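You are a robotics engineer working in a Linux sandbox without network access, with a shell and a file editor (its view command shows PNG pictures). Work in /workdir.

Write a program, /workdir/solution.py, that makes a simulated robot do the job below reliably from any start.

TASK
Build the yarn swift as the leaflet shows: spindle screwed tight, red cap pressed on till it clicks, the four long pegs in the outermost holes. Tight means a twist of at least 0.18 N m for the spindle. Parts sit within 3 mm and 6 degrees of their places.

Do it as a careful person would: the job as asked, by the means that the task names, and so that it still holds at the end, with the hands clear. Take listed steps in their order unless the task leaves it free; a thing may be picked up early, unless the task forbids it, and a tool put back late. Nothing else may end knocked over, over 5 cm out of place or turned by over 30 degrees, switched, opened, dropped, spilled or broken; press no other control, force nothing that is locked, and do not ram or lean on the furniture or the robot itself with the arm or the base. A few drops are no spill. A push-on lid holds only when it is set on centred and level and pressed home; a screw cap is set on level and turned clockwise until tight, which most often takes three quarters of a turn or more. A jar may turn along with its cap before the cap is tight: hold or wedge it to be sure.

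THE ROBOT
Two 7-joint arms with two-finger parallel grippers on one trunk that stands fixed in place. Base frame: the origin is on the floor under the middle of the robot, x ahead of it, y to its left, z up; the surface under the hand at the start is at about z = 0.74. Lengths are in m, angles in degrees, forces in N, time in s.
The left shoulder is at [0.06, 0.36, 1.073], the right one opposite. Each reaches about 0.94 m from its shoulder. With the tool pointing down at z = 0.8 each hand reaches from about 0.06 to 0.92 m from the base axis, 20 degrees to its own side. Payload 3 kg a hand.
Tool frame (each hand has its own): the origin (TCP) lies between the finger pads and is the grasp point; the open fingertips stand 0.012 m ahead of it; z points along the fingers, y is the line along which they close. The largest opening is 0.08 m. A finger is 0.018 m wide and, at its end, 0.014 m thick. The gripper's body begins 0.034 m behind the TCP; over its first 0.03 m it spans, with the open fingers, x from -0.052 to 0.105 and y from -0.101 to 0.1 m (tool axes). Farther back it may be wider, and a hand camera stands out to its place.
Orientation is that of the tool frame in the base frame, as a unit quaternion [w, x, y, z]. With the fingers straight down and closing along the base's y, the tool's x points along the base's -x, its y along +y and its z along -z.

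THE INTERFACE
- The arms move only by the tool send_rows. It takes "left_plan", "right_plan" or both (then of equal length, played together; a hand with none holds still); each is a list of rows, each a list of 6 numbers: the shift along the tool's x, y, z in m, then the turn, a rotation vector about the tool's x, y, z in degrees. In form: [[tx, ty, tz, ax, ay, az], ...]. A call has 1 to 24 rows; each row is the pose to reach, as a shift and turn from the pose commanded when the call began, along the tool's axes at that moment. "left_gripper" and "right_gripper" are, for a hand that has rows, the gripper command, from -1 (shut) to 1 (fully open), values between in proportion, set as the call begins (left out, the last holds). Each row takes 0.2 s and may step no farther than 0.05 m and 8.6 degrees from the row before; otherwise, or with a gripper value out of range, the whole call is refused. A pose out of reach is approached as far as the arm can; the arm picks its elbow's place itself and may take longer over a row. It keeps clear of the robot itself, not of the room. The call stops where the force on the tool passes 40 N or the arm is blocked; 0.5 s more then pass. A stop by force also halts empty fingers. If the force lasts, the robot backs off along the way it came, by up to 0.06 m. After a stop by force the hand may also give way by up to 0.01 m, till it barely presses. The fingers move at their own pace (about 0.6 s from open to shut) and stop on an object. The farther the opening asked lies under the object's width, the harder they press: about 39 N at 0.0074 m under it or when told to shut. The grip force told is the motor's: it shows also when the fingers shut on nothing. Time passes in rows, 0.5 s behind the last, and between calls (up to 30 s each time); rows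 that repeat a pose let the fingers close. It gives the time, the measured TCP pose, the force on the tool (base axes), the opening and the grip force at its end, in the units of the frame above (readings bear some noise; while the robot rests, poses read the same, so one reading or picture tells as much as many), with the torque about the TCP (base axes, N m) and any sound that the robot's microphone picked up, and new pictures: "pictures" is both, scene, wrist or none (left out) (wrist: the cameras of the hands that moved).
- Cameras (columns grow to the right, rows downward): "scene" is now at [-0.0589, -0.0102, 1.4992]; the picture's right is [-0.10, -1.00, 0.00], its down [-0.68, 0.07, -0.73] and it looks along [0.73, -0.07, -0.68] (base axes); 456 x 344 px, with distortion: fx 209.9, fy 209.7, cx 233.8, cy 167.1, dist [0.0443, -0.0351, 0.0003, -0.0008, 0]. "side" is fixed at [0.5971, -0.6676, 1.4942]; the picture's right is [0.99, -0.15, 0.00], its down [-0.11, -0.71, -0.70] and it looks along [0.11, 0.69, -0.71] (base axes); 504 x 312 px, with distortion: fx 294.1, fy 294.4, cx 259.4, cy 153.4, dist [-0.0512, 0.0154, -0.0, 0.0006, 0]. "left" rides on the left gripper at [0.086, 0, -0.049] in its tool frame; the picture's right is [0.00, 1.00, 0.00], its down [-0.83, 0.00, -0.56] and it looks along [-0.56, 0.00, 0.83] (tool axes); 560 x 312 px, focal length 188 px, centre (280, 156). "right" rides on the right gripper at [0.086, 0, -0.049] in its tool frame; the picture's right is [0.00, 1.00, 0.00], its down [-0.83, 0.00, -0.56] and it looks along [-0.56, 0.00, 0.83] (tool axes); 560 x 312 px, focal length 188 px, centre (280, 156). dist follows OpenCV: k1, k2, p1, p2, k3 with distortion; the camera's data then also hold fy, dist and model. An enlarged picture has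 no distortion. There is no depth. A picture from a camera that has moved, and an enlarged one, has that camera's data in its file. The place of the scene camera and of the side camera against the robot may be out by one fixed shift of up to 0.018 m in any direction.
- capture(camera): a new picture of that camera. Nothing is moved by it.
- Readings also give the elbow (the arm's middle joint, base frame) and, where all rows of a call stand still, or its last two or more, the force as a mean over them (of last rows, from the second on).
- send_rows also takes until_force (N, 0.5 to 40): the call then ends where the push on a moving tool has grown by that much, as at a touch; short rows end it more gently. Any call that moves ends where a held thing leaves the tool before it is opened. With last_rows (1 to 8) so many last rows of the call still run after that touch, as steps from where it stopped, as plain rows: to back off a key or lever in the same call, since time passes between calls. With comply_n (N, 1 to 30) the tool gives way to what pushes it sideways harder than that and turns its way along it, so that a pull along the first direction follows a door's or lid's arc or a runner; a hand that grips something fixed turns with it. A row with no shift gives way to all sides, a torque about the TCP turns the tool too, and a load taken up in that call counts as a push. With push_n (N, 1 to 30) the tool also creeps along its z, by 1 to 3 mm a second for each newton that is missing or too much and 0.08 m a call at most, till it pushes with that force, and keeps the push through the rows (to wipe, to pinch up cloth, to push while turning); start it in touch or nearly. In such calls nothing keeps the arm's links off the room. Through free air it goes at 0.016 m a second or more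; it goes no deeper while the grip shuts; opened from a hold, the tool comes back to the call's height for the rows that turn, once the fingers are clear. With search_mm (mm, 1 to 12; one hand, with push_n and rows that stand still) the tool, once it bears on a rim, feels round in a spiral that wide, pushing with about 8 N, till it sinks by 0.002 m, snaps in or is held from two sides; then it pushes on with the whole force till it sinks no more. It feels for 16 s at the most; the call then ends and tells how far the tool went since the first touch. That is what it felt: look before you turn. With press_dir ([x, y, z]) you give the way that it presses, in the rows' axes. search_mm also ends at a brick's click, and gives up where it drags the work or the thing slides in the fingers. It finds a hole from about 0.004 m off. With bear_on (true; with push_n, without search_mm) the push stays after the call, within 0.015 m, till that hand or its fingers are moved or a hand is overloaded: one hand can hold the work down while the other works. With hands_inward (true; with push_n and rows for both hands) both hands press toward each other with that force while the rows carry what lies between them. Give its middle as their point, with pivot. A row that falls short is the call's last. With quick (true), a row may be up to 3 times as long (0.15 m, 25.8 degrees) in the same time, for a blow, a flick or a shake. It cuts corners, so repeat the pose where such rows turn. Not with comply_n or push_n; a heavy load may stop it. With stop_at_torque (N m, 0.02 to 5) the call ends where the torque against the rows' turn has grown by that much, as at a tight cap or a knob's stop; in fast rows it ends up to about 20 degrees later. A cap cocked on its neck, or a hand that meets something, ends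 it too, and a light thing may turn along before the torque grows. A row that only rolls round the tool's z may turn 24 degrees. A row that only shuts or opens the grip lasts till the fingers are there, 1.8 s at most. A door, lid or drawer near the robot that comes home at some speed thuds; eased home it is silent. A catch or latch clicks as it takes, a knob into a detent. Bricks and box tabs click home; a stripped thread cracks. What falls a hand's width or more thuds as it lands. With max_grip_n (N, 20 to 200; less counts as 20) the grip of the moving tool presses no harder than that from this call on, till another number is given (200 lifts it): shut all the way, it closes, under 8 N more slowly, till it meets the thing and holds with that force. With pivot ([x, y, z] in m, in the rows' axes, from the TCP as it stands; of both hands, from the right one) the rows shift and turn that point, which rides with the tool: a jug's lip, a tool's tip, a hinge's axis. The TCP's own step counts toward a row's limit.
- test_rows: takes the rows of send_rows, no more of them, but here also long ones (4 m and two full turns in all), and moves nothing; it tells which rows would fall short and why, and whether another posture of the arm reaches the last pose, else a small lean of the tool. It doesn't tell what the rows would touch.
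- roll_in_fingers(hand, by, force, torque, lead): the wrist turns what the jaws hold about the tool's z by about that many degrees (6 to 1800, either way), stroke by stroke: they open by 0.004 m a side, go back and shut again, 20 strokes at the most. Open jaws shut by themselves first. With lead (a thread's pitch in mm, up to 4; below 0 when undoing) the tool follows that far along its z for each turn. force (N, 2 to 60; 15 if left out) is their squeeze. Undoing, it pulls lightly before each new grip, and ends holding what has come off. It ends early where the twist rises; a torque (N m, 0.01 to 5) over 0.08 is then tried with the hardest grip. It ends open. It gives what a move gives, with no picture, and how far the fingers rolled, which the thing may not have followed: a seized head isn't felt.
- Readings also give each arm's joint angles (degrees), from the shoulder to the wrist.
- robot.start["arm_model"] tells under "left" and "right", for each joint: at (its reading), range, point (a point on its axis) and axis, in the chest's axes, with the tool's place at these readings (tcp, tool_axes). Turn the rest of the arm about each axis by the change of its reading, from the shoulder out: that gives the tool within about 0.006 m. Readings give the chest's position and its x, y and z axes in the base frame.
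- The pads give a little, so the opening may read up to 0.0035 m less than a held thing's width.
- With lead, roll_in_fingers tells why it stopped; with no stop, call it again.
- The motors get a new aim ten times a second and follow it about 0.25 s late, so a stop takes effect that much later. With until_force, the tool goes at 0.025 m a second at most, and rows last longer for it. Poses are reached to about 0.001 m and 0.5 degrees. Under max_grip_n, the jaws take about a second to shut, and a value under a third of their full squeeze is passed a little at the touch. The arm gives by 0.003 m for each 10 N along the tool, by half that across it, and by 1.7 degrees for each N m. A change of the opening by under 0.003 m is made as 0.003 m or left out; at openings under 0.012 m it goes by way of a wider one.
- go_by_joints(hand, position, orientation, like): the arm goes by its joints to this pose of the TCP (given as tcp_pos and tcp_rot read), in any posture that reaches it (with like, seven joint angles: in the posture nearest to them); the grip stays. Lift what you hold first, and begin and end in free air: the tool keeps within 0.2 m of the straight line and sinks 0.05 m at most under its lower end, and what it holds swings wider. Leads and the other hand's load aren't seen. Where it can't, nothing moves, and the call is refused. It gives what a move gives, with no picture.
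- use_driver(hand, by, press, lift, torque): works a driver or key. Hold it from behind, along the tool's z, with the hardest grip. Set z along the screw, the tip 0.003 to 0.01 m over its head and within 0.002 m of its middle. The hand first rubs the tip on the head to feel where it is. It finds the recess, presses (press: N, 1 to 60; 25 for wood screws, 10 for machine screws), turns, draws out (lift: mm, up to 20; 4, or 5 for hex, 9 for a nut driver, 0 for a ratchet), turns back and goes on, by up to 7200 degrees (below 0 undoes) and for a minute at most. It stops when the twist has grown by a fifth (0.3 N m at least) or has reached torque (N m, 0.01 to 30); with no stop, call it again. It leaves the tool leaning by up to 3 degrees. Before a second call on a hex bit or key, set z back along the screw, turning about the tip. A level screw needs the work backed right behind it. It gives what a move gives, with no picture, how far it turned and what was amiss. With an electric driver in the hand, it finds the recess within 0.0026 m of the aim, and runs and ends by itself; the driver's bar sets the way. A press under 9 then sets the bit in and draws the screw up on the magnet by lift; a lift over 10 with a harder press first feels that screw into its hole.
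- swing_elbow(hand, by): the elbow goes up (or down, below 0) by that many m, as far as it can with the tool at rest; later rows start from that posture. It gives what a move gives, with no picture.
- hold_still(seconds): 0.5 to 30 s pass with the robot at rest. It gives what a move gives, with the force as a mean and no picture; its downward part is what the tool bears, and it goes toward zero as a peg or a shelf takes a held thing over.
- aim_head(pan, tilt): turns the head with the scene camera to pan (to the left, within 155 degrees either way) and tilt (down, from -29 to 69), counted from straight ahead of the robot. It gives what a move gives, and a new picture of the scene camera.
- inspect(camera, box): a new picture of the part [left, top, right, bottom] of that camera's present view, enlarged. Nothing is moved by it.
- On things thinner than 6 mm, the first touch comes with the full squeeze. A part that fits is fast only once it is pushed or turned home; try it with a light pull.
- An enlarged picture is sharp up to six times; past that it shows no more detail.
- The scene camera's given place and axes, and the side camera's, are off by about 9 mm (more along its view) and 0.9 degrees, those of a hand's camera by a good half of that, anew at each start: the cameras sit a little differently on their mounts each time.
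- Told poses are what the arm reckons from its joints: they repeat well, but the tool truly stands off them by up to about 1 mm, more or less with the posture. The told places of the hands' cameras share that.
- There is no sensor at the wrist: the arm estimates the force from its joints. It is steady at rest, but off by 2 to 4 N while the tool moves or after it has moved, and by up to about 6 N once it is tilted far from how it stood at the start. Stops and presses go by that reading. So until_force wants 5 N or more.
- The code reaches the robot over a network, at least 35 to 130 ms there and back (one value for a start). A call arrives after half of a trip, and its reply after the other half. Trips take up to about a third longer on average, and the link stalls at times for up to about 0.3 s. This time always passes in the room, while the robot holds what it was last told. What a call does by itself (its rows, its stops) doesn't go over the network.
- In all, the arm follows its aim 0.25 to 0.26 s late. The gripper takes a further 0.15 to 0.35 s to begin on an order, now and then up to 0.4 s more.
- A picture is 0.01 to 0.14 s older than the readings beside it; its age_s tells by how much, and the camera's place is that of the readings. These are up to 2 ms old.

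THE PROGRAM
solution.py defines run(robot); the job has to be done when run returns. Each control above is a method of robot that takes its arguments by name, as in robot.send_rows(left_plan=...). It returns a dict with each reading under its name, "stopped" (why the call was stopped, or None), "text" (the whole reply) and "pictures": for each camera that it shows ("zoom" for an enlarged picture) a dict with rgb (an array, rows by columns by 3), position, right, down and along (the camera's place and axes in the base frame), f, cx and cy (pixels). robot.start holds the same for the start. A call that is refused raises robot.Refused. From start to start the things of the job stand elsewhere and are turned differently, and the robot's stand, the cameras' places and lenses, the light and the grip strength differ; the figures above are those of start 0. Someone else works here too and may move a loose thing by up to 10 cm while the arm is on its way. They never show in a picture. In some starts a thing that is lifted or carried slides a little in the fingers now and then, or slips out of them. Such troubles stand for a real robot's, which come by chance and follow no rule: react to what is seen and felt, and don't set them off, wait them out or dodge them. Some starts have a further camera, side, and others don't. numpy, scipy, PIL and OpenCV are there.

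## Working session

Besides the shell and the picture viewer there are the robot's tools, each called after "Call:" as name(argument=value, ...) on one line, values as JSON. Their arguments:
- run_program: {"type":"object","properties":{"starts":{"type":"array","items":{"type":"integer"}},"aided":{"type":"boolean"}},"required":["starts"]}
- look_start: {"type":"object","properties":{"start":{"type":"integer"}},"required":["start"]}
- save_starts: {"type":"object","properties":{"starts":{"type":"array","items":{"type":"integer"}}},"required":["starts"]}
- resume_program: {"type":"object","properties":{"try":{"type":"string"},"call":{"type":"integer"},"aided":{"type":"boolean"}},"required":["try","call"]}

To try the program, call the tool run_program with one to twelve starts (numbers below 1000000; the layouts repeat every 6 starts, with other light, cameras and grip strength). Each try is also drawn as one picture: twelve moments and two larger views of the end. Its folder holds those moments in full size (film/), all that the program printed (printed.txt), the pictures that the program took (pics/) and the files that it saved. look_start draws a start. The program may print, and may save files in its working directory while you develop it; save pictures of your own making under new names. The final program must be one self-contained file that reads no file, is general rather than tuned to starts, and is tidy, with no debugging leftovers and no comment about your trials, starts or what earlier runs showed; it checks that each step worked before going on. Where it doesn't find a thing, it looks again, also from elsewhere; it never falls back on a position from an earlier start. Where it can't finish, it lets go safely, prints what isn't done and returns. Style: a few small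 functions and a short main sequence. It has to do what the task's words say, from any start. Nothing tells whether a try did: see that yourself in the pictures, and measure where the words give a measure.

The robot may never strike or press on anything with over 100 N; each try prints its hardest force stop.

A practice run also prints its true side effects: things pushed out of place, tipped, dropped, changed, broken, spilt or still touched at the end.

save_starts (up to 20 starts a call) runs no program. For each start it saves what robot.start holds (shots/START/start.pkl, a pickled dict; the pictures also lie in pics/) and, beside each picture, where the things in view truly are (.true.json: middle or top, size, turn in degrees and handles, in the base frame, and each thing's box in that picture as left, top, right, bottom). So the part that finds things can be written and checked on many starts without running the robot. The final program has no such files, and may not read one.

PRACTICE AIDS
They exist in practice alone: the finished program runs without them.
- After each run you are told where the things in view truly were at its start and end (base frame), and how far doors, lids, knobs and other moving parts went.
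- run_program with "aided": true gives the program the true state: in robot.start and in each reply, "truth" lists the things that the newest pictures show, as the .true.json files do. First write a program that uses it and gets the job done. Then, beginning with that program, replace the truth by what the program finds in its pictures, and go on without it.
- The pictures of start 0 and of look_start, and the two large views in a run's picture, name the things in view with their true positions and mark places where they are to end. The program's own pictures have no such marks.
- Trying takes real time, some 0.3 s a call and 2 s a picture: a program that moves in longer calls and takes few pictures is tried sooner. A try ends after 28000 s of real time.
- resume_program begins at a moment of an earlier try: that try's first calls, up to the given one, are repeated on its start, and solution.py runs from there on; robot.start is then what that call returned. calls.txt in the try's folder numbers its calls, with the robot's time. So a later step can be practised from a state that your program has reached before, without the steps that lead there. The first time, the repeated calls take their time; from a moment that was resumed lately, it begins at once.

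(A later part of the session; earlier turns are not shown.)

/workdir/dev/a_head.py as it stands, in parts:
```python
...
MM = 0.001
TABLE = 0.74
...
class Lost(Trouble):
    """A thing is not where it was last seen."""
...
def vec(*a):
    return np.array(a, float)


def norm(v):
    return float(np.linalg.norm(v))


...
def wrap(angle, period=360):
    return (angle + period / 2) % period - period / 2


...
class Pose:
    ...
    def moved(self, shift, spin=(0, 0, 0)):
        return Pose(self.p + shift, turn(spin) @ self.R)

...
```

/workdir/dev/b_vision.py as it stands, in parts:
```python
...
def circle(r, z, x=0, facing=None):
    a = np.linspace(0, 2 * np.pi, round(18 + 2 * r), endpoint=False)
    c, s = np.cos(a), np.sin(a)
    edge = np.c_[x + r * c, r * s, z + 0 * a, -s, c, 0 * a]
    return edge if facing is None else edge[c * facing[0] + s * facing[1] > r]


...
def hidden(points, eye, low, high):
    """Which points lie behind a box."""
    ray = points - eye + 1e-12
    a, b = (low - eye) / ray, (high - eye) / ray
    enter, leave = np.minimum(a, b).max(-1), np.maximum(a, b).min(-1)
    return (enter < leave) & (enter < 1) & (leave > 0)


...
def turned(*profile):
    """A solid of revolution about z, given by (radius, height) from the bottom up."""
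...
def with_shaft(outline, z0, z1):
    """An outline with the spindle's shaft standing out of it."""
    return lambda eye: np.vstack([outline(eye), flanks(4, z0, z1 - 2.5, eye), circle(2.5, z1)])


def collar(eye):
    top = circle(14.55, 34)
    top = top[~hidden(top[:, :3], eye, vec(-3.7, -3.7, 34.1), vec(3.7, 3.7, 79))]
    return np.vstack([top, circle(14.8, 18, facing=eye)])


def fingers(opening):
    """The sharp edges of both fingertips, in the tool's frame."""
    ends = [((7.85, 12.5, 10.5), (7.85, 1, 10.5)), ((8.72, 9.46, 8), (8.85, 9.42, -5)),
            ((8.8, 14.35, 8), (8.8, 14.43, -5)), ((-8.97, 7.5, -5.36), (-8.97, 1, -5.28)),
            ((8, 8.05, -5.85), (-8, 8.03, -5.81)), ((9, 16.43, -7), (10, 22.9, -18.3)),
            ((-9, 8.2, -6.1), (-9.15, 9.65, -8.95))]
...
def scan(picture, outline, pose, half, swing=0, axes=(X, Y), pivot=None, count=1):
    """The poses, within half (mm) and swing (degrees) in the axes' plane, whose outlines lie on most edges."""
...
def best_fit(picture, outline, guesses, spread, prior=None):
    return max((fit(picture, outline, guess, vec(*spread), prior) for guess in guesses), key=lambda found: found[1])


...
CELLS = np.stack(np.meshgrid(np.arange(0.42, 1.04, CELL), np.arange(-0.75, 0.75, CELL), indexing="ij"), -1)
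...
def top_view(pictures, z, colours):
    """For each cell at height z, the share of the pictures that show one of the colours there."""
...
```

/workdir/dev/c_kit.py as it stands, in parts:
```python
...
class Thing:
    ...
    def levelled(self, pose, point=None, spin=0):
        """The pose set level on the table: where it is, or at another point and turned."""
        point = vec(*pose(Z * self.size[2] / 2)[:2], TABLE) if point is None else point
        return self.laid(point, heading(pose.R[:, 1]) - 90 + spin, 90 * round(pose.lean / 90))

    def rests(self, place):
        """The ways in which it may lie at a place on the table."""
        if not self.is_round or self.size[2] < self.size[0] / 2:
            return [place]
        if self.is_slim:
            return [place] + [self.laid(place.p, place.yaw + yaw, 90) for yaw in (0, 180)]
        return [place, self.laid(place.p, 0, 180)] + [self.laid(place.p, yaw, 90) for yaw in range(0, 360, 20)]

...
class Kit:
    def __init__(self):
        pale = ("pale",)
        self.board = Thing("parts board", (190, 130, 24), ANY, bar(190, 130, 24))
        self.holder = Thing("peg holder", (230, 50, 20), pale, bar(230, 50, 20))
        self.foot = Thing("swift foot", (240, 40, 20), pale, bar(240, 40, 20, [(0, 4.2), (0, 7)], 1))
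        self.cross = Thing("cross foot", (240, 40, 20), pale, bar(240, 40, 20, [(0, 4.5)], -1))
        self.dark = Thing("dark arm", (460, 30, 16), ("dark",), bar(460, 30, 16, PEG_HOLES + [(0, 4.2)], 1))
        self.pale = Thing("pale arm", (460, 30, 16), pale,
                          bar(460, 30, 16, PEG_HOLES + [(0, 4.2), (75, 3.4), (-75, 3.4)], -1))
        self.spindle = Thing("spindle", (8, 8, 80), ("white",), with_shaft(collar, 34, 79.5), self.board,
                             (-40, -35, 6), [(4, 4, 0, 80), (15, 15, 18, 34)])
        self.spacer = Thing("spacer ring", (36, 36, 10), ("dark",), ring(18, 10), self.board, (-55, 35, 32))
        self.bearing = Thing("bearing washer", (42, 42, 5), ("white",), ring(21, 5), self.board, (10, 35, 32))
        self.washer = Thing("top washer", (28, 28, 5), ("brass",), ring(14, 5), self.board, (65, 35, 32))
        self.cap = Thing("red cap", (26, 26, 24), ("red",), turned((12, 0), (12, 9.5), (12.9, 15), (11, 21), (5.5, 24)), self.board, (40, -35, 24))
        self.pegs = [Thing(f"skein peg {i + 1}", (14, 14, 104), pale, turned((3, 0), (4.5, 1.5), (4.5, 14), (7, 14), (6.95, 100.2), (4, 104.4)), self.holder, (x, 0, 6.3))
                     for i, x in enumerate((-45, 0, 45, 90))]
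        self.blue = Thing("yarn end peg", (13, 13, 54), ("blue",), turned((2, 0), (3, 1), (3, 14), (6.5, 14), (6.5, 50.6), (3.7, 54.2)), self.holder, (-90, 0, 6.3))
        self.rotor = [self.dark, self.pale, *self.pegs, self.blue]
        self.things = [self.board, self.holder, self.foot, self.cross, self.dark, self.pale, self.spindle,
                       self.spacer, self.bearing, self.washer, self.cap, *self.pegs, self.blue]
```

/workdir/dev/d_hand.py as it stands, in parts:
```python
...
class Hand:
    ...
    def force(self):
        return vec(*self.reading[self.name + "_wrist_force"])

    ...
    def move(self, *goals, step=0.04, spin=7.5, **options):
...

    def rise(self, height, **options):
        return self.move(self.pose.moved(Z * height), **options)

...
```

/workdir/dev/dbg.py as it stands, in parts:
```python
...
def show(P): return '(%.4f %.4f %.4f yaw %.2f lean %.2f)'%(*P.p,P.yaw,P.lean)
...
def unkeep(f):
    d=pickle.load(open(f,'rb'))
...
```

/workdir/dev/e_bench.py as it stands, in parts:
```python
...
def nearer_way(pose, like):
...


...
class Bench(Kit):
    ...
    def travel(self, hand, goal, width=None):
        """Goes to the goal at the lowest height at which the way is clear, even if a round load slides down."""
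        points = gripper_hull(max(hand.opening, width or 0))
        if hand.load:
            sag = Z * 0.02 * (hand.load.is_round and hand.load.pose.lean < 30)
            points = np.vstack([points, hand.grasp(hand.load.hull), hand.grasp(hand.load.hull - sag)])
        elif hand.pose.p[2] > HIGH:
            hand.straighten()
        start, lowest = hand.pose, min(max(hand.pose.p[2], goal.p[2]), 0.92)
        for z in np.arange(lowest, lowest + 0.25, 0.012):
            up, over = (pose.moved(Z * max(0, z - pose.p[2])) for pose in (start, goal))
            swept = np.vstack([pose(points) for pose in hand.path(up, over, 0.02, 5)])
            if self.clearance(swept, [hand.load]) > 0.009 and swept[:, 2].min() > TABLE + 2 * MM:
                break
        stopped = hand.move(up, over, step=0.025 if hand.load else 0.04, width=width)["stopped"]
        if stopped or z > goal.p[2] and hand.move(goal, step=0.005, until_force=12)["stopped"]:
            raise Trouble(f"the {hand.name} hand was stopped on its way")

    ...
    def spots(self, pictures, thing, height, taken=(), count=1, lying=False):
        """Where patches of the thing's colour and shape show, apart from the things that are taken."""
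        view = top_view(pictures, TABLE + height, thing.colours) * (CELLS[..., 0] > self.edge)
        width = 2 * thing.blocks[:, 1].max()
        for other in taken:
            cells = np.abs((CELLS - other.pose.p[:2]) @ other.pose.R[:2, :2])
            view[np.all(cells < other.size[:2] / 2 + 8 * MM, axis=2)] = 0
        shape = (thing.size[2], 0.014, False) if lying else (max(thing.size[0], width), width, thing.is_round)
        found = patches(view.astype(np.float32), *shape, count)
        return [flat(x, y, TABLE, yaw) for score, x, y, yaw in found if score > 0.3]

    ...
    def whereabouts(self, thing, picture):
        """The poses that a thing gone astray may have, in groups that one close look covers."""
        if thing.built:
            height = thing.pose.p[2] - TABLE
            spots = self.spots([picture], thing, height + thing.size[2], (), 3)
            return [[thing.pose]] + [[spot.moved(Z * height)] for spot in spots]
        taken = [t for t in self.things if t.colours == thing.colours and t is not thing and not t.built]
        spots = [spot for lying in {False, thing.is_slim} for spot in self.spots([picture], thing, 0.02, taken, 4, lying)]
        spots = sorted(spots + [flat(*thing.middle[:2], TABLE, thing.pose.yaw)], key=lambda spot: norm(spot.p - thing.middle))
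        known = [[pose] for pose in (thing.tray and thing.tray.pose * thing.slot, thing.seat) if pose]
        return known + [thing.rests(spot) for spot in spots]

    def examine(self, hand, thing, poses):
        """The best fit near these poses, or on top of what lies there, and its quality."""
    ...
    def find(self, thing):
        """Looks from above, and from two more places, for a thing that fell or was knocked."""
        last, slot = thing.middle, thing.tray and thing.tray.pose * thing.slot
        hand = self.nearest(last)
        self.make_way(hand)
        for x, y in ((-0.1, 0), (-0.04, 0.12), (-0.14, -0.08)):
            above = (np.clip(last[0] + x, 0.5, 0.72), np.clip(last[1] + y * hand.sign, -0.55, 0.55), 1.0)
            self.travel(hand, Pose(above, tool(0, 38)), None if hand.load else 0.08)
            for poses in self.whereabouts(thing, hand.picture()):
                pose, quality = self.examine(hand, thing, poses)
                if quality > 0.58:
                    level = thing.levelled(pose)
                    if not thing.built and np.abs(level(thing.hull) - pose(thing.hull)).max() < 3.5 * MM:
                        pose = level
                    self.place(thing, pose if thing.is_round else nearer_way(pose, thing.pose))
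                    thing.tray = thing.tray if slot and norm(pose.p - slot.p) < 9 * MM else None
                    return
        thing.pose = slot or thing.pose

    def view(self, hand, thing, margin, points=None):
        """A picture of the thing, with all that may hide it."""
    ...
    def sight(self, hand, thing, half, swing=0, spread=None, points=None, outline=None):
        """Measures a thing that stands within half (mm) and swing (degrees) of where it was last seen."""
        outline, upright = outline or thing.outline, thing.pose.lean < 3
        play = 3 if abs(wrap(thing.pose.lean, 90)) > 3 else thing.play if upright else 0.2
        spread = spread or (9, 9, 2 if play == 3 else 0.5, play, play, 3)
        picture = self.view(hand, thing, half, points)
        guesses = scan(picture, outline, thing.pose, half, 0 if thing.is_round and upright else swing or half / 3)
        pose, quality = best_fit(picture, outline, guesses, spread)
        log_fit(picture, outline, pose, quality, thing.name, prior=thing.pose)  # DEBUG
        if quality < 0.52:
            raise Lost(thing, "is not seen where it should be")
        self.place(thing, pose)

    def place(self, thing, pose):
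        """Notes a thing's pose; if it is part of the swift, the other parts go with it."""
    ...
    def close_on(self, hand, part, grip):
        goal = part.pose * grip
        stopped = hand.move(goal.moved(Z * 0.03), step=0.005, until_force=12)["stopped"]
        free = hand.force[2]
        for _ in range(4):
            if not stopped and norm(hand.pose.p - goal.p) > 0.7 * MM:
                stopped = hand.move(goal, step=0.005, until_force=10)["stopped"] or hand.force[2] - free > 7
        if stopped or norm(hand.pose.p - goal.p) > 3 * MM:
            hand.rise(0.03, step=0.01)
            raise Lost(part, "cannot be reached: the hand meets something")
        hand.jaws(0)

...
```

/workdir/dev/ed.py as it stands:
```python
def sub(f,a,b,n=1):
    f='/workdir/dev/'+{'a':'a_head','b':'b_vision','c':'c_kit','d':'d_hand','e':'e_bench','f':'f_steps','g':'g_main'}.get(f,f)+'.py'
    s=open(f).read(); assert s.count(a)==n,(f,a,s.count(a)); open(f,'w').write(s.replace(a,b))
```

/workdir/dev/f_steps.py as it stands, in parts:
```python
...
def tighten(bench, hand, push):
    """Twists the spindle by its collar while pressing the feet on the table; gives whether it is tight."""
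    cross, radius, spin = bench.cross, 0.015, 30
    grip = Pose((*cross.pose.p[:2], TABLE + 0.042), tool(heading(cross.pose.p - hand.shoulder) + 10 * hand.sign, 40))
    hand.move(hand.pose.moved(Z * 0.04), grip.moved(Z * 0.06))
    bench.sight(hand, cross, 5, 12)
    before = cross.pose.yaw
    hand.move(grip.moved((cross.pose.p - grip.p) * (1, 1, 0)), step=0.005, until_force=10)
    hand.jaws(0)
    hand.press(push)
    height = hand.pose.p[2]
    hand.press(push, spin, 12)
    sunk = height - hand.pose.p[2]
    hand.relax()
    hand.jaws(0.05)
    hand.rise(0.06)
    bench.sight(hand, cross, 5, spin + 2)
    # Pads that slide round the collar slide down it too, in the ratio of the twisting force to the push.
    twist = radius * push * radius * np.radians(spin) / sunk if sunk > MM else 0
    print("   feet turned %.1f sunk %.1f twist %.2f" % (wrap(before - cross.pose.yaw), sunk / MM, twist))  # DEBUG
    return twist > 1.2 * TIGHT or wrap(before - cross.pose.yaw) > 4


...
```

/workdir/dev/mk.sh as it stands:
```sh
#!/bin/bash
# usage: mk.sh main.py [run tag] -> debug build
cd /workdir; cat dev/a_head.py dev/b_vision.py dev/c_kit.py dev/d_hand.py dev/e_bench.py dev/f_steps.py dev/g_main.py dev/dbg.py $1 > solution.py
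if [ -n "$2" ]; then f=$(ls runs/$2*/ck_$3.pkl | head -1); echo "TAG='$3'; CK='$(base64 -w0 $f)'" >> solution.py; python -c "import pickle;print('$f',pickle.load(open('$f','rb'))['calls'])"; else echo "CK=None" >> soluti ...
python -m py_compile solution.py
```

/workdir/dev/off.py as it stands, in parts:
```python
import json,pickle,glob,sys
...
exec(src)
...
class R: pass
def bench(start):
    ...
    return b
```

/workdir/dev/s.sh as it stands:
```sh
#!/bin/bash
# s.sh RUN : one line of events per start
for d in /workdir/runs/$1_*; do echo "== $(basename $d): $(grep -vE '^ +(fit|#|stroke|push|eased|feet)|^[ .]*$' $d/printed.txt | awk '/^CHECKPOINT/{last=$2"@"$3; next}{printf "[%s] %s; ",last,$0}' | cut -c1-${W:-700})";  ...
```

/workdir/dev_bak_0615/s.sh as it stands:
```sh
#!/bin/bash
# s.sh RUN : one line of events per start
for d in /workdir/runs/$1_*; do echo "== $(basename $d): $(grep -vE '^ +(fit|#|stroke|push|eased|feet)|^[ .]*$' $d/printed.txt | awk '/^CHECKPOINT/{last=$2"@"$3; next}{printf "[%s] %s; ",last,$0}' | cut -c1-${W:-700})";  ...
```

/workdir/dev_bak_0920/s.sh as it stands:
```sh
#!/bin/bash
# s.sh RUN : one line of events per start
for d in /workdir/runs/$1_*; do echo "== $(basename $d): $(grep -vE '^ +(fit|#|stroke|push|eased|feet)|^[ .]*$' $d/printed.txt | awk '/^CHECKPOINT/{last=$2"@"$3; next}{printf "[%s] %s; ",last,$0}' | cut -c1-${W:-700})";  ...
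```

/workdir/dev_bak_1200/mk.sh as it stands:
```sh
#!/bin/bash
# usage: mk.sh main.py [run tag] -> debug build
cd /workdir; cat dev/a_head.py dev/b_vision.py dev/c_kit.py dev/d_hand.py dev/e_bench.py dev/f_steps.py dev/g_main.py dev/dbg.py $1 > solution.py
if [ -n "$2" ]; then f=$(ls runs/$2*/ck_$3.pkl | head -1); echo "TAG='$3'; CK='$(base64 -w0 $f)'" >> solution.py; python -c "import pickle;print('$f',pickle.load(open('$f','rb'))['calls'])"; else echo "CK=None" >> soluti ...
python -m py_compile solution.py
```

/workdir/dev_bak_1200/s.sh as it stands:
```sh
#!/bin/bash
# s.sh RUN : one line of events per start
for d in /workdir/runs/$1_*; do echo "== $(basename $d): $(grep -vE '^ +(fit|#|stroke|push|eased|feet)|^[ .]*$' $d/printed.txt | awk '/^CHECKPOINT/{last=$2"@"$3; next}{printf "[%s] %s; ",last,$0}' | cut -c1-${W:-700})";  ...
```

View /workdir/pics/a.png

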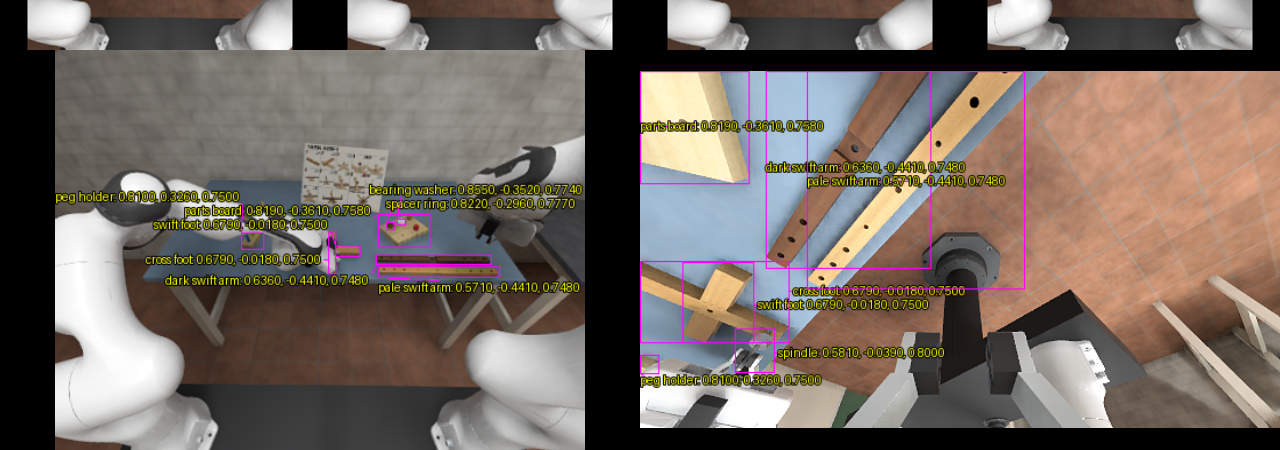

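```bash
cd /workdir; cat > /tmp/e4.py <<'E'
exec(open('/workdir/dev/ed.py').read())
sub('d','''    def rise(self, height, **options):''','''    def approach(self, goal, within=3 * MM):
        """Goes gently down to a goal that should be free; gives whether it got there and met nothing."""
        free = self.force[2]
        for _ in range(4):
            self.move(goal, step=0.005, until_force=10)
            meets, short = self.force[2] - free > 7, norm(self.pose.p - goal.p)
            if meets or short < within:
                break
        return not meets and short < 3 * MM

    def rise(self, height, **options):''')
sub('e','''        stopped = hand.move(goal.moved(Z * 0.03), step=0.005, until_force=12)["stopped"]
        free = hand.force[2]
        for _ in range(4):
            if not stopped and norm(hand.pose.p - goal.p) > 0.7 * MM:
                stopped = hand.move(goal, step=0.005, until_force=10)["stopped"] or hand.force[2] - free > 7
        if stopped or norm(hand.pose.p - goal.p) > 3 * MM:
''','''        if not (hand.approach(goal.moved(Z * 0.03)) and hand.approach(goal, 0.7 * MM)):
''')
sub('e','''hand.move(goal, step=0.005, until_force=12)["stopped"]:''','''not hand.approach(goal):''')
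# spindle outline
sub('b','''def collar(eye):
    top = circle(14.55, 34)
    top = top[~hidden(top[:, :3], eye, vec(-3.7, -3.7, 34.1), vec(3.7, 3.7, 79))]
    return np.vstack([top, circle(14.8, 18, facing=eye)])
''','''def collar(eye):
    top = circle(14.55, 34)
    top = top[~hidden(top[:, :3], eye, vec(-3.7, -3.7, 34.1), vec(3.7, 3.7, 79))]
    return np.vstack([top, circle(14.8, 18, facing=eye)])


def spindle_outline(eye):
    if eye[2] > norm(eye) / 2:
        return with_shaft(collar, 34, 79.5)(eye)
    return turned((3, 0), (3.8, 1), (3.8, 18), (14.7, 18), (14.7, 34), (4, 34), (4, 78), (2.7, 79.5))(eye)
''')
sub('c','with_shaft(collar, 34, 79.5), self.board','spindle_outline, self.board')
sub('c','''    def rests(self, place):''','''    def steadied(self, pose, within):
        """The pose set level on the table if it nearly is so."""
        level = self.levelled(pose)
        return level if np.abs(level(self.hull) - pose(self.hull)).max() < within and not self.built else pose

    def rests(self, place):''')
sub('e','''            for poses in self.whereabouts(thing, hand.picture()):
                pose, quality = self.examine(hand, thing, poses)
                if quality > 0.58:
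                    level = thing.levelled(pose)
                    if not thing.built and np.abs(level(thing.hull) - pose(thing.hull)).max() < 3.5 * MM:
                        pose = level
                    self.place(thing, pose if thing.is_round else nearer_way(pose, thing.pose))
                    thing.tray = thing.tray if slot and norm(pose.p - slot.p) < 9 * MM else None
                    return
''','''            pose, quality = None, 0.52
            for poses in self.whereabouts(thing, hand.picture()):
                if quality < 0.66:
                    pose, quality = max((pose, quality), self.examine(hand, thing, poses), key=lambda found: found[1])
            if pose:
                self.place(thing, thing.steadied(pose if thing.is_round else nearer_way(pose, thing.pose), 3.5 * MM))
                thing.tray = thing.tray if slot and norm(pose.p - slot.p) < 9 * MM else None
                return
''')
sub('e','''        taken = [t for t in self.things if t.colours == thing.colours and t is not thing and not t.built]
''','''        taken = [t for t in self.things if (t.is_round or t.colours == thing.colours)
                 and t is not thing and not t.built and not t.astray]
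''')
sub('e','''        view = top_view(pictures, TABLE + height, thing.colours) * (CELLS[..., 0] > self.edge)
''','''        view = top_view(pictures, TABLE + height, thing.colours) * (CELLS[..., 0] > self.edge)
''')
sub('e','''        outline, upright = outline or thing.outline, thing.pose.lean < 3
        play = 3 if abs(wrap(thing.pose.lean, 90)) > 3 else thing.play if upright else 0.2
        spread = spread or (9, 9, 2 if play == 3 else 0.5, play, play, 3)
        picture = self.view(hand, thing, half, points)
        guesses = scan(picture, outline, thing.pose, half, 0 if thing.is_round and upright else swing or half / 3)
        pose, quality = best_fit(picture, outline, guesses, spread)
''','''        outline, upright = outline or thing.outline, thing.pose.lean < 3
        play = thing.play if upright else 0.2
        askew = abs(wrap(thing.pose.lean, 90)) > 3
        spread = spread or ((9, 9, 2, 3, 3, 3) if askew else (9, 9, 0.5, play, play, 3))
        swing = 0 if thing.is_round and upright else swing or half / 3
        picture = self.view(hand, thing, half, points)
        guesses = scan(picture, outline, thing.pose, half, swing, pivot=thing.pose.p if thing.built else None)
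        pose, quality = best_fit(picture, outline, guesses, spread)
''')
sub('e','''            raise Lost(thing, "is not seen where it should be")
        self.place(thing, pose)
''','''            raise Lost(thing, "is not seen where it should be")
        self.place(thing, thing.steadied(pose, 1.5 * MM) if thing.is_round else pose)
''')
sub('f','''    bench.sight(hand, cross, 5, 12)
''','''    bench.sight(hand, cross, 8, 45)
''')
sub('f','bench.sight(hand, cross, 5, spin + 2)','bench.sight(hand, cross, 8, spin + 2)')
E
python /tmp/e4.py; dev/mk.sh dev/m7.py; cat > dev/t_sw.py <<'E'
exec(open('/workdir/dev/off.py').read())
import time
k=Kit()
for n in (51,62,75,89,61,88):
    pic,pose,truth=unkeep('/workdir/runs/057_start3/fit%03d.pkl'%n); t=time.time()
    g=scan(pic,k.cross.outline,pose,8,45,pivot=pose.p)
    p,q=best_fit(pic,k.cross.outline,g,(9,9,.5,.2,.2,3)); print(n,show(pose),show(p),'%.2f'%q,[x['yaw'] for x in truth if x['name']=='cross foot'],'%.1fs'%(time.time()-t))
E
python dev/t_sw.py
```

```text
51 (0.6658 -0.0098 0.7399 yaw 0.58 lean 0.07) (0.6670 -0.0145 0.7401 yaw -22.06 lean 0.23) 0.81 [-22.0] 1.3s
62 (0.6681 -0.0169 0.7397 yaw -23.20 lean 0.40) (0.6683 -0.0176 0.7404 yaw -40.18 lean 0.53) 0.95 [-40.0] 1.1s
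75 (0.6685 -0.0189 0.7403 yaw -40.43 lean 0.40) (0.6686 -0.0199 0.7404 yaw -55.57 lean 0.46) 0.82 [-56.0] 1.2s
89 (0.6691 -0.0225 0.7402 yaw -58.08 lean 0.50) (0.6691 -0.0226 0.7403 yaw -81.57 lean 0.56) 0.93 [-82.0] 1.6s
61 (0.6644 -0.0142 0.7396 yaw -21.62 lean 0.25) (0.6681 -0.0169 0.7397 yaw -23.20 lean 0.40) 0.76 [-23.0] 1.4s
88 (0.6670 -0.0192 0.7397 yaw -55.31 lean 0.23) (0.6691 -0.0225 0.7402 yaw -58.08 lean 0.49) 0.95 [-58.0] 2.3s
```

Call:
run_program(starts=[0,1,3,4,5], aided=true)

```text
start 0: the program ran to its end; ended at 1235 s after 686 calls; force stops 0; side effects: none; picture: runs/058_start0/film.png
truly, at the start (base frame, m): swift foot middle [0.806, -0.067, 0.75], turned -117.0 degrees; cross foot middle [0.804, 0.177, 0.75], turned 2.0 degrees; spacer ring middle [0.867, -0.288, 0.777], turned -92.0 degrees; bearing washer middle [0.865, -0.353, 0.774], turned -92.0 degrees; top washer middle [0.864, -0.408, 0.774], turned -92.0 degrees; dark swift arm middle [0.678, -0.097, 0.748], turned -90.0 degrees; pale swift arm middle [0.594, -0.103, 0.748], turned -88.0 degrees; skein peg middle [0.757, 0.283, 0.798], turned -87.0 degrees; skein peg middle [0.802, 0.285, 0.798], turned -87.0 degrees; skein peg middle [0.847, 0.287, 0.798], turned -87.0 degrees; skein peg middle [0.892, 0.289, 0.798], turned -87.0 degrees; yarn end peg middle [0.712, 0.281, 0.773], turned -87.0 degrees; spindle middle [0.796, -0.301, 0.786], turned -92.0 degrees; spindle cap middle [0.794, -0.381, 0.776], turned -92.0 degrees; peg holder middle [0.802, 0.285, 0.75], turned -87.0 degrees; parts board middle [0.83, -0.342, 0.758], turned -92.0 degrees
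truly, at the end (base frame, m): swift foot middle [0.689, -0.025, 0.75], turned -111.0 degrees; cross foot middle [0.689, -0.026, 0.75], turned -21.0 degrees; spacer ring middle [0.689, -0.025, 0.781], turned -88.0 degrees; bearing washer middle [0.69, -0.025, 0.788], turned -33.0 degrees; top washer middle [0.838, 0.022, 0.809], turned -2.0 degrees; dark swift arm middle [0.69, -0.025, 0.799], turned 23.0 degrees; pale swift arm middle [0.69, -0.026, 0.799], turned 113.0 degrees; skein peg middle [0.757, 0.283, 0.798], turned -87.0 degrees; skein peg middle [0.802, 0.285, 0.798], turned -87.0 degrees; skein peg middle [0.847, 0.287, 0.798], turned -87.0 degrees; skein peg middle [0.892, 0.289, 0.798], turned -87.0 degrees; yarn end peg middle [0.712, 0.281, 0.773], turned -87.0 degrees; spindle middle [0.689, -0.025, 0.782], turned -125.0 degrees; spindle cap middle [0.794, -0.381, 0.776], turned -92.0 degrees; leaflet middle [1.112, 0.012, 0.873], turned -77.0 degrees; parts board middle [0.83, -0.342, 0.758], turned -92.0 degrees
1282 0.8034 yaw -23.66 lean 0.88) true [0.841, -0.06] bot 0.806 yaw -33.0 tilt 0
top washer: the top washer is not seen where it should be
CHECKPOINT trouble658 658
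  fit 137 parts board q=0.99 (0.8308 -0.3445 0.7408 yaw -91.44 lean 0.55)  ['0.99']
  fit 138 peg holder q=0.88 (0.8024 0.2867 0.7405 yaw 2.46 lean 0.71) true [0.802, 0.285] bot 0.740 yaw -87.0 tilt 0 ['0.88']
  fit 139 dark arm q=0.98 (0.6886 -0.0268 0.7903 yaw 172.63 lean 0.60) true [0.689, -0.026] bot 0.789 yaw -8.0 tilt 0 find
  fit 140 top washer q=0.33 (0.7972 -0.0774 0.7459 yaw 2.07 lean 24.69) true [0.841, -0.06] bot 0.806 yaw -33.0 tilt 0 find
  fit 141 top washer q=0.94 (0.8411 -0.0606 0.8031 yaw -3.03 lean 0.45) true [0.841, -0.06] bot 0.806 yaw -33.0 tilt 0 find
  fit 142 pale arm q=0.93 (0.6901 -0.0256 0.7907 yaw -96.58 lean 0.02) true [0.689, -0.026] bot 0.791 yaw 83.0 tilt 0
  fit 143 pale arm q=0.88 (0.6902 -0.0253 0.7909 yaw -66.17 lean 0.01) true [0.69, -0.026] bot 0.791 yaw 113.0 tilt 0
  fit 144 top washer q=0.11 (0.8275 -0.0587 0.8031 yaw -3.03 lean 0.44) true [0.838, 0.022] bot 0.806 yaw -2.0 tilt 0
top washer: the top washer is not seen where it should be
CHECKPOINT trouble684 684
FAILED washer
                                                                                                                                                                                                                                                                                                                                                                                                                                                                                                                                                                                                                                                                                                                                                                                                                                                                                                                                                                                                                                                                                                                                                                                                                                                                                                                                                    .

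start 1: the program ran to its end; ended at 1434 s after 822 calls; force stops 0; side effects: none; picture: runs/058_start1/film.png
truly, at the start (base frame, m): swift foot middle [0.769, -0.037, 0.75], turned -95.0 degrees; cross foot middle [0.809, 0.166, 0.75], turned -3.0 degrees; spacer ring middle [0.865, -0.287, 0.777], turned -89.0 degrees; bearing washer middle [0.866, -0.352, 0.774], turned -89.0 degrees; top washer middle [0.867, -0.407, 0.774], turned -89.0 degrees; dark swift arm middle [0.681, -0.121, 0.748], turned -96.0 degrees; pale swift arm middle [0.571, -0.049, 0.748], turned -89.0 degrees; skein peg middle [0.721, 0.277, 0.798], turned -61.0 degrees; skein peg middle [0.76, 0.299, 0.798], turned -61.0 degrees; skein peg middle [0.8, 0.321, 0.798], turned -61.0 degrees; skein peg middle [0.839, 0.343, 0.798], turned -61.0 degrees; yarn end peg middle [0.682, 0.255, 0.773], turned -61.0 degrees; spindle middle [0.795, -0.303, 0.786], turned -89.0 degrees; spindle cap middle [0.797, -0.383, 0.776], turned -89.0 degrees; parts board middle [0.831, -0.342, 0.758], turned -89.0 degrees; peg holder middle [0.76, 0.299, 0.75], turned -61.0 degrees
truly, at the end (base frame, m): swift foot middle [0.686, -0.02, 0.75], turned -131.0 degrees; cross foot middle [0.686, -0.019, 0.75], turned -41.0 degrees; spacer ring middle [0.685, -0.02, 0.781], turned 7.0 degrees; bearing washer middle [0.686, -0.02, 0.788], turned -94.0 degrees; top washer middle [0.686, -0.02, 0.809], turned -62.0 degrees; dark swift arm middle [0.686, -0.02, 0.799], turned -179.0 degrees; pale swift arm middle [0.686, -0.02, 0.799], turned 91.0 degrees; skein peg middle [0.683, 0.189, 0.845], turned 38.0 degrees; skein peg middle [0.762, 0.226, 0.757], turned 36.0 degrees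; skein peg middle [0.8, 0.321, 0.798], turned -61.0 degrees; skein peg middle [0.839, 0.343, 0.798], turned -61.0 degrees; yarn end peg middle [0.682, 0.255, 0.773], turned -61.0 degrees; spindle middle [0.686, -0.02, 0.782], turned -144.0 degrees; spindle cap middle [0.686, -0.02, 0.825], turned -86.0 degrees; peg holder middle [0.76, 0.299, 0.75], turned -61.0 degrees; parts board middle [0.831, -0.342, 0.758], turned -89.0 degrees
 dark arm q=0.76 (0.6862 -0.0192 0.7909 yaw -89.43 lean 0.44) true [0.686, -0.019] bot 0.791 yaw 91.0 tilt 0
  fit 158 dark arm q=0.67 (0.6863 -0.0192 0.7907 yaw -59.08 lean 0.09) true [0.686, -0.019] bot 0.791 yaw 121.0 tilt 0
  fit 159 dark arm q=0.65 (0.6863 -0.0195 0.7907 yaw -59.06 lean 0.15) true [0.686, -0.019] bot 0.791 yaw 121.0 tilt 0
  fit 160 dark arm q=0.65 (0.6867 -0.0199 0.7909 yaw -28.77 lean 0.05) true [0.686, -0.02] bot 0.791 yaw 151.0 tilt 0
  fit 161 dark arm q=0.95 (0.6858 -0.0210 0.7907 yaw -29.23 lean 0.03) true [0.686, -0.02] bot 0.791 yaw 151.0 tilt 0
  fit 162 dark arm q=0.72 (0.6858 -0.0205 0.7908 yaw 0.93 lean 0.05) true [0.686, -0.02] bot 0.791 yaw -179.0 tilt 0
skein peg 2: the skein peg 2 lies where no hand can grip it
CHECKPOINT trouble818 818
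   #819 t=1432 r p=[ 0.5392 -0.175   1.0347] F=[-0.8  0.5  2.1] T=[0.2, -0.14, -0.05] op=0.0796 {} ['right hand out of reach, approached as far as the arm can: row 13 (row 13: the arm would meet the other arm; short by 0.005 m and 1.0 degrees)']
skein peg 2: the right hand was stopped on its way
CHECKPOINT trouble819 819
skein peg 2: the right hand was stopped on its way
CHECKPOINT trouble821 821
FAILED peg1
                                                                                                                                                                                                                                                                                                                                                                                                                                                                                                                                                                                                                                                                                                                                                                                                                                                                                                                                                                                                                                                                                                                                                                                                                                                                                                                                                    .

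start 3: the program ran to its end; ended at 412 s after 214 calls; force stops 0; side effects: none; picture: runs/058_start3/film.png
truly, at the start (base frame, m): swift foot middle [0.815, 0.003, 0.75], turned -55.0 degrees; cross foot middle [0.802, 0.193, 0.75], turned 9.0 degrees; spacer ring middle [0.862, -0.242, 0.777], turned -100.0 degrees; bearing washer middle [0.851, -0.306, 0.774], turned -100.0 degrees; top washer middle [0.841, -0.36, 0.774], turned -100.0 degrees; dark swift arm middle [0.681, -0.11, 0.748], turned -89.0 degrees; pale swift arm middle [0.621, -0.006, 0.748], turned -90.0 degrees; skein peg middle [0.642, 0.313, 0.798], turned -100.0 degrees; skein peg middle [0.686, 0.305, 0.798], turned -100.0 degrees; skein peg middle [0.73, 0.297, 0.798], turned -100.0 degrees; skein peg middle [0.775, 0.289, 0.798], turned -100.0 degrees; yarn end peg middle [0.597, 0.321, 0.773], turned -100.0 degrees; spindle middle [0.79, -0.245, 0.786], turned -100.0 degrees; spindle cap middle [0.777, -0.324, 0.776], turned -100.0 degrees; peg holder middle [0.686, 0.305, 0.75], turned -100.0 degrees
truly, at the end (base frame, m): swift foot middle [0.668, 0.015, 0.75], turned -104.0 degrees; cross foot middle [0.668, 0.015, 0.75], turned -15.0 degrees; spacer ring middle [0.862, -0.242, 0.777], turned -100.0 degrees; bearing washer middle [0.851, -0.306, 0.774], turned -100.0 degrees; top washer middle [0.841, -0.361, 0.774], turned -100.0 degrees; dark swift arm middle [0.64, -0.44, 0.748], turned -91.0 degrees; pale swift arm middle [0.575, -0.439, 0.748], turned -90.0 degrees; skein peg middle [0.642, 0.313, 0.798], turned -100.0 degrees; skein peg middle [0.686, 0.305, 0.798], turned -100.0 degrees; skein peg middle [0.73, 0.297, 0.798], turned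 -100.0 degrees; skein peg middle [0.775, 0.289, 0.798], turned -100.0 degrees; yarn end peg middle [0.597, 0.321, 0.773], turned -100.0 degrees; spindle middle [0.573, -0.111, 0.754], turned 143.0 degrees; spindle cap middle [0.777, -0.324, 0.776], turned -100.0 degrees; parts board middle [0.818, -0.291, 0.758], turned -100.0 degrees
bot 0.758 yaw -163.0 tilt 50
  fit 58 held spindle q=0.40 (0.5845 -0.0301 0.7631 yaw -83.35 lean 10.48) true [0.58, -0.013] bot 0.758 yaw -163.0 tilt 50 wide
spindle set in: the spindle is not seen in the fingers
CHECKPOINT trouble184 184
  fit 59 held spindle q=0.23 (0.6043 -0.0861 0.7937 yaw 60.62 lean 90.75) true [0.586, -0.106] bot 0.767 yaw 126.0 tilt 140
  fit 60 held spindle q=0.51 (0.6236 -0.0656 0.8075 yaw -134.66 lean 86.63) true [0.586, -0.106] bot 0.768 yaw 126.0 tilt 140 wide
  fit 61 held spindle q=0.86 (0.6043 -0.0864 0.8395 yaw 48.46 lean 139.32) true [0.586, -0.106] bot 0.768 yaw 126.0 tilt 140 wide
   eased 0 20.1:0 19.5:0 18.8:-0 18.6:-0 17.4:0 16.2:0 15.6:-1 14.7:1 14.4:0 13.1:-1 12.1:-0 11.2:-1 10.9:0 9.5:0 8.5:-0 6.8:-0 4.8:1 3.1:1 1.1:1 -0.3:1
   #212 t=411 r p=[ 0.5571 -0.2916  1.025 ] F=[ 0.4 -0.4 -0.3] T=[-0.09, -0.11, 0.05] op=0.0800 {} ['right hand out of reach, approached as far as the arm can: row 12 (row 12: the arm would meet the other arm; short by 0.026 m and 5.0 degrees)']
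spindle set in: the right hand was stopped on its way
CHECKPOINT trouble212 212
spindle set in: the right hand was stopped on its way
CHECKPOINT trouble213 213
FAILED spindle
                                                                                                                                                                                                                                                                                                                                                                                                                                                                                                                                                                                                                                                                                                                                                                                                                                                                                                                                                                                                                                                                                                                                                                                                                                                                                                                                                    .

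start 4: the program ran to its end; ended at 1332 s after 716 calls; force stops 0; side effects: none; picture: runs/058_start4/film.png
truly, at the start (base frame, m): swift foot middle [0.823, -0.053, 0.75], turned -99.0 degrees; cross foot middle [0.89, 0.205, 0.75], turned 1.0 degrees; spacer ring middle [0.846, -0.272, 0.777], turned -96.0 degrees; bearing washer middle [0.84, -0.336, 0.774], turned -96.0 degrees; top washer middle [0.834, -0.391, 0.774], turned -96.0 degrees; dark swift arm middle [0.68, -0.06, 0.748], turned -90.0 degrees; pale swift arm middle [0.622, -0.028, 0.748], turned -93.0 degrees; skein peg middle [0.66, 0.312, 0.798], turned -91.0 degrees; skein peg middle [0.705, 0.311, 0.798], turned -91.0 degrees; skein peg middle [0.75, 0.31, 0.798], turned -91.0 degrees; skein peg middle [0.795, 0.309, 0.798], turned -91.0 degrees; yarn end peg middle [0.615, 0.312, 0.773], turned -91.0 degrees; spindle middle [0.775, -0.279, 0.786], turned -96.0 degrees; spindle cap middle [0.767, -0.359, 0.776], turned -96.0 degrees; peg holder middle [0.705, 0.311, 0.75], turned -91.0 degrees; parts board middle [0.806, -0.323, 0.758], turned -96.0 degrees
truly, at the end (base frame, m): swift foot middle [0.696, 0.0, 0.75], turned -92.0 degrees; cross foot middle [0.696, 0.0, 0.75], turned -2.0 degrees; spacer ring middle [0.696, 0.0, 0.781], turned -77.0 degrees; bearing washer middle [0.696, 0.0, 0.788], turned -1.0 degrees; top washer middle [0.743, -0.181, 0.742], turned -99.0 degrees; dark swift arm middle [0.695, 0.0, 0.799], turned -142.0 degrees; pale swift arm middle [0.695, 0.0, 0.799], turned -53.0 degrees; skein peg middle [0.66, 0.312, 0.798], turned -91.0 degrees; skein peg middle [0.705, 0.311, 0.798], turned -91.0 degrees; skein peg middle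 [0.75, 0.31, 0.798], turned -91.0 degrees; skein peg middle [0.795, 0.309, 0.798], turned -91.0 degrees; yarn end peg middle [0.615, 0.312, 0.773], turned -91.0 degrees; spindle middle [0.696, 0.0, 0.782], turned -101.0 degrees; spindle cap middle [0.767, -0.359, 0.776], turned -96.0 degrees; parts board middle [0.806, -0.323, 0.758], turned -96.0 degrees; peg holder middle [0.705, 0.311, 0.75], turned -91.0 degrees
740 yaw -96.0 tilt 0 ['0.99']
  fit 132 peg holder q=0.88 (0.7051 0.3126 0.7409 yaw -1.26 lean 0.94) true [0.705, 0.311] bot 0.740 yaw -91.0 tilt 0 ['0.88']
  fit 133 dark arm q=0.93 (0.6961 0.0021 0.7904 yaw -52.39 lean 0.73) true [0.696, 0.001] bot 0.791 yaw 128.0 tilt 0 find
  fit 134 top washer q=0.85 (0.7432 -0.1816 0.7367 yaw -110.98 lean 1.85) true [0.743, -0.181] bot 0.740 yaw -99.0 tilt 0 find
  fit 135 dark arm q=0.96 (0.6964 0.0007 0.7903 yaw -52.35 lean 0.76) true [0.696, 0.001] bot 0.791 yaw 128.0 tilt 0
  fit 136 dark arm q=0.93 (0.6964 0.0002 0.7905 yaw -22.33 lean 0.13) true [0.696, 0.0] bot 0.791 yaw 158.0 tilt 0
  fit 137 dark arm q=0.95 (0.6954 -0.0002 0.7901 yaw -22.71 lean 0.12) true [0.696, 0.0] bot 0.791 yaw 158.0 tilt 0
  fit 138 dark arm q=0.93 (0.6952 -0.0007 0.7898 yaw 7.12 lean 0.03) true [0.696, 0.0] bot 0.791 yaw -172.0 tilt 0
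  fit 139 dark arm q=0.94 (0.6952 -0.0005 0.7898 yaw 7.11 lean 0.14) true [0.696, 0.0] bot 0.791 yaw -172.0 tilt 0
  fit 140 dark arm q=0.81 (0.6954 -0.0003 0.7898 yaw 37.19 lean 0.06) true [0.695, 0.0] bot 0.791 yaw -142.0 tilt 0
top washer: the top washer lies where no hand can grip it
CHECKPOINT trouble715 715
FAILED washer
                                                                                                                                                                                                                                                                                                                                                                                                                                                                                                                                                                                                                                                                                                                                                                                                                                                                                                                                                                                                                                                                                                                                                                                                                                                                                                                                                    .

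start 5: the program ran to its end; ended at 1333 s after 720 calls; force stops 0; side effects: none; picture: runs/058_start5/film.png
truly, at the start (base frame, m): swift foot middle [0.769, -0.048, 0.75], turned -91.0 degrees; cross foot middle [0.85, 0.182, 0.75], turned 1.0 degrees; spacer ring middle [0.822, -0.296, 0.777], turned -60.0 degrees; bearing washer middle [0.855, -0.352, 0.774], turned -60.0 degrees; top washer middle [0.883, -0.399, 0.774], turned -60.0 degrees; dark swift arm middle [0.664, -0.003, 0.748], turned -89.0 degrees; pale swift arm middle [0.601, -0.059, 0.748], turned -88.0 degrees; skein peg middle [0.766, 0.336, 0.798], turned -102.0 degrees; skein peg middle [0.81, 0.326, 0.798], turned -102.0 degrees; skein peg middle [0.854, 0.317, 0.798], turned -102.0 degrees; skein peg middle [0.898, 0.307, 0.798], turned -102.0 degrees; yarn end peg middle [0.722, 0.345, 0.773], turned -102.0 degrees; spindle middle [0.769, -0.344, 0.786], turned -60.0 degrees; spindle cap middle [0.809, -0.413, 0.776], turned -60.0 degrees; peg holder middle [0.81, 0.326, 0.75], turned -102.0 degrees
truly, at the end (base frame, m): swift foot middle [0.684, -0.024, 0.75], turned -118.0 degrees; cross foot middle [0.684, -0.024, 0.75], turned -28.0 degrees; spacer ring middle [0.684, -0.024, 0.781], turned -52.0 degrees; bearing washer middle [0.684, -0.025, 0.788], turned 11.0 degrees; top washer middle [0.779, -0.083, 0.762], turned -62.0 degrees; dark swift arm middle [0.685, -0.024, 0.799], turned -171.0 degrees; pale swift arm middle [0.685, -0.024, 0.799], turned -82.0 degrees; skein peg middle [0.766, 0.336, 0.798], turned -102.0 degrees; skein peg middle [0.81, 0.326, 0.798], turned -102.0 degrees; skein peg middle [0.854, 0.317, 0.798], turned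 -102.0 degrees; skein peg middle [0.898, 0.307, 0.798], turned -102.0 degrees; yarn end peg middle [0.722, 0.345, 0.773], turned -102.0 degrees; spindle middle [0.684, -0.024, 0.782], turned -93.0 degrees; spindle cap middle [0.809, -0.413, 0.776], turned -60.0 degrees; parts board middle [0.819, -0.361, 0.758], turned -60.0 degrees; peg holder middle [0.81, 0.326, 0.75], turned -102.0 degrees
t 0 ['0.35']
  fit 139 peg holder q=0.24 (0.8495 -0.0109 0.7419 yaw 9.70 lean 0.27) true [0.81, 0.326] bot 0.740 yaw -102.0 tilt 0 ['0.24']
  fit 140 dark arm q=0.72 (0.6845 -0.0245 0.7906 yaw -81.00 lean 0.49) true [0.684, -0.025] bot 0.791 yaw 99.0 tilt 0 find
  fit 141 top washer q=0.79 (0.7780 -0.0834 0.7600 yaw -6.71 lean 1.69) true [0.779, -0.083] bot 0.760 yaw -63.0 tilt 0 find
  fit 142 dark arm q=0.73 (0.6843 -0.0241 0.7902 yaw -80.89 lean 0.52) true [0.684, -0.025] bot 0.791 yaw 99.0 tilt 0
  fit 143 dark arm q=0.68 (0.6844 -0.0241 0.7898 yaw -50.93 lean 0.01) true [0.685, -0.025] bot 0.791 yaw 129.0 tilt 0
  fit 144 dark arm q=0.73 (0.6844 -0.0243 0.7898 yaw -50.95 lean 0.03) true [0.685, -0.025] bot 0.791 yaw 129.0 tilt 0
  fit 145 dark arm q=0.93 (0.6839 -0.0231 0.7900 yaw -20.94 lean 0.06) true [0.684, -0.024] bot 0.791 yaw 159.0 tilt 0
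  fit 146 dark arm q=0.95 (0.6841 -0.0237 0.7908 yaw -21.42 lean 0.23) true [0.684, -0.024] bot 0.791 yaw 159.0 tilt 0
  fit 147 dark arm q=0.95 (0.6847 -0.0238 0.7913 yaw 8.52 lean 0.13) true [0.685, -0.024] bot 0.791 yaw -171.0 tilt 0
top washer: the top washer lies where no hand can grip it
CHECKPOINT trouble719 719
FAILED washer
                                                                                                                                                                                                                                                                                                                                                                                                                                                                                                                                                                                                                                                                                                                                                                                                                                                                                                                                                                                                                                                                                                                                                                                                                                                                                                                                                    .
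```

```bash
cd /workdir; sed -i 's/(fit|#|stroke|push|eased|feet)/(fit|#|stroke|push|eased|feet|calib)/' dev/s.sh; W=2000 dev/s.sh 058
```

```text
== 058_start0: [cross@101] spindle set in: the spindle slipped out of the fingers; [tight@275] spacer ring: the spacer ring test drop 0.54; [trouble284@284] spacer ring: the spacer ring is not in the fingers; [spacer@382] bearing washer: the bearing washer test drop 0.39; [bearing@460] dark arm: the dark arm slipped out of the fingers; [pale@575] top washer: the top washer test drop 0.62; [trouble586@586] top washer: the top washer is not seen where it should be; [trouble622@622] top washer: the top washer is not seen where it should be; [trouble658@658] top washer: the top washer is not seen where it should be; [trouble684@684] FAILED washer; 
== 058_start1: [p1@39] clear the dark arm away: the dark arm slipped out of the fingers; [cross@113] spindle set in: the spindle test drop 0.72; [tight@284] spacer ring: the spacer ring test drop 0.72; [spacer@367] bearing washer: the bearing washer test drop 0.40; [pale@530] top washer: the top washer test drop 0.63; [washer@610] red cap: the red cap test drop 0.40; [peg0@737] skein peg 2: the skein peg 2 test drop 0.35; [trouble764@764] skein peg 2: the skein peg 2 lies where no hand can grip it; [trouble818@818] skein peg 2: the right hand was stopped on its way; [trouble819@819] skein peg 2: the right hand was stopped on its way; [trouble821@821] FAILED peg1; 
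== 058_start3: [p1@33] clear the dark arm away: the dark arm slipped out of the fingers; [cross@109] spindle set in: the spindle test drop 0.64; [trouble122@122] spindle set in: the spindle is not seen in the fingers; [trouble184@184] spindle set in: the right hand was stopped on its way; [trouble212@212] spindle set in: the right hand was stopped on its way; [trouble213@213] FAILED spindle; 
== 058_start4: [foot@64] cross foot: the cross foot does not go into the lap; [trouble86@86] cross foot: the cross foot does not go into the lap; [trouble121@121] cross foot: the cross foot slipped out of the fingers; [cross@162] spindle set in: the spindle test drop 0.50; [tight@323] spacer ring: the spacer ring test drop 0.75; [spacer@402] bearing washer: the bearing washer test drop 0.52; [pale@551] top washer: the top washer test drop 0.54; [trouble562@562] top washer: the top washer lies where no hand can grip it; [trouble614@614] top washer: the top washer lies where no hand can grip it; [trouble664@664] top washer: the top washer lies where no hand can grip it; [trouble715@715] FAILED washer; 
== 058_start5: [foot@65] cross foot: the cross foot slipped out of the fingers; [cross@117] spindle set in: the spindle test drop 0.53; [tight@316] spacer ring: the spacer ring test drop 0.36; [spacer@397] bearing washer: the bearing washer test drop 0.41; [pale@553] top washer: the top washer test drop 0.77; [trouble564@564] top washer: the top washer lies where no hand can grip it; [trouble620@620] top washer: the top washer lies where no hand can grip it; [trouble671@671] top washer: the top washer lies where no hand can grip it; [trouble719@719] FAILED washer; 
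```

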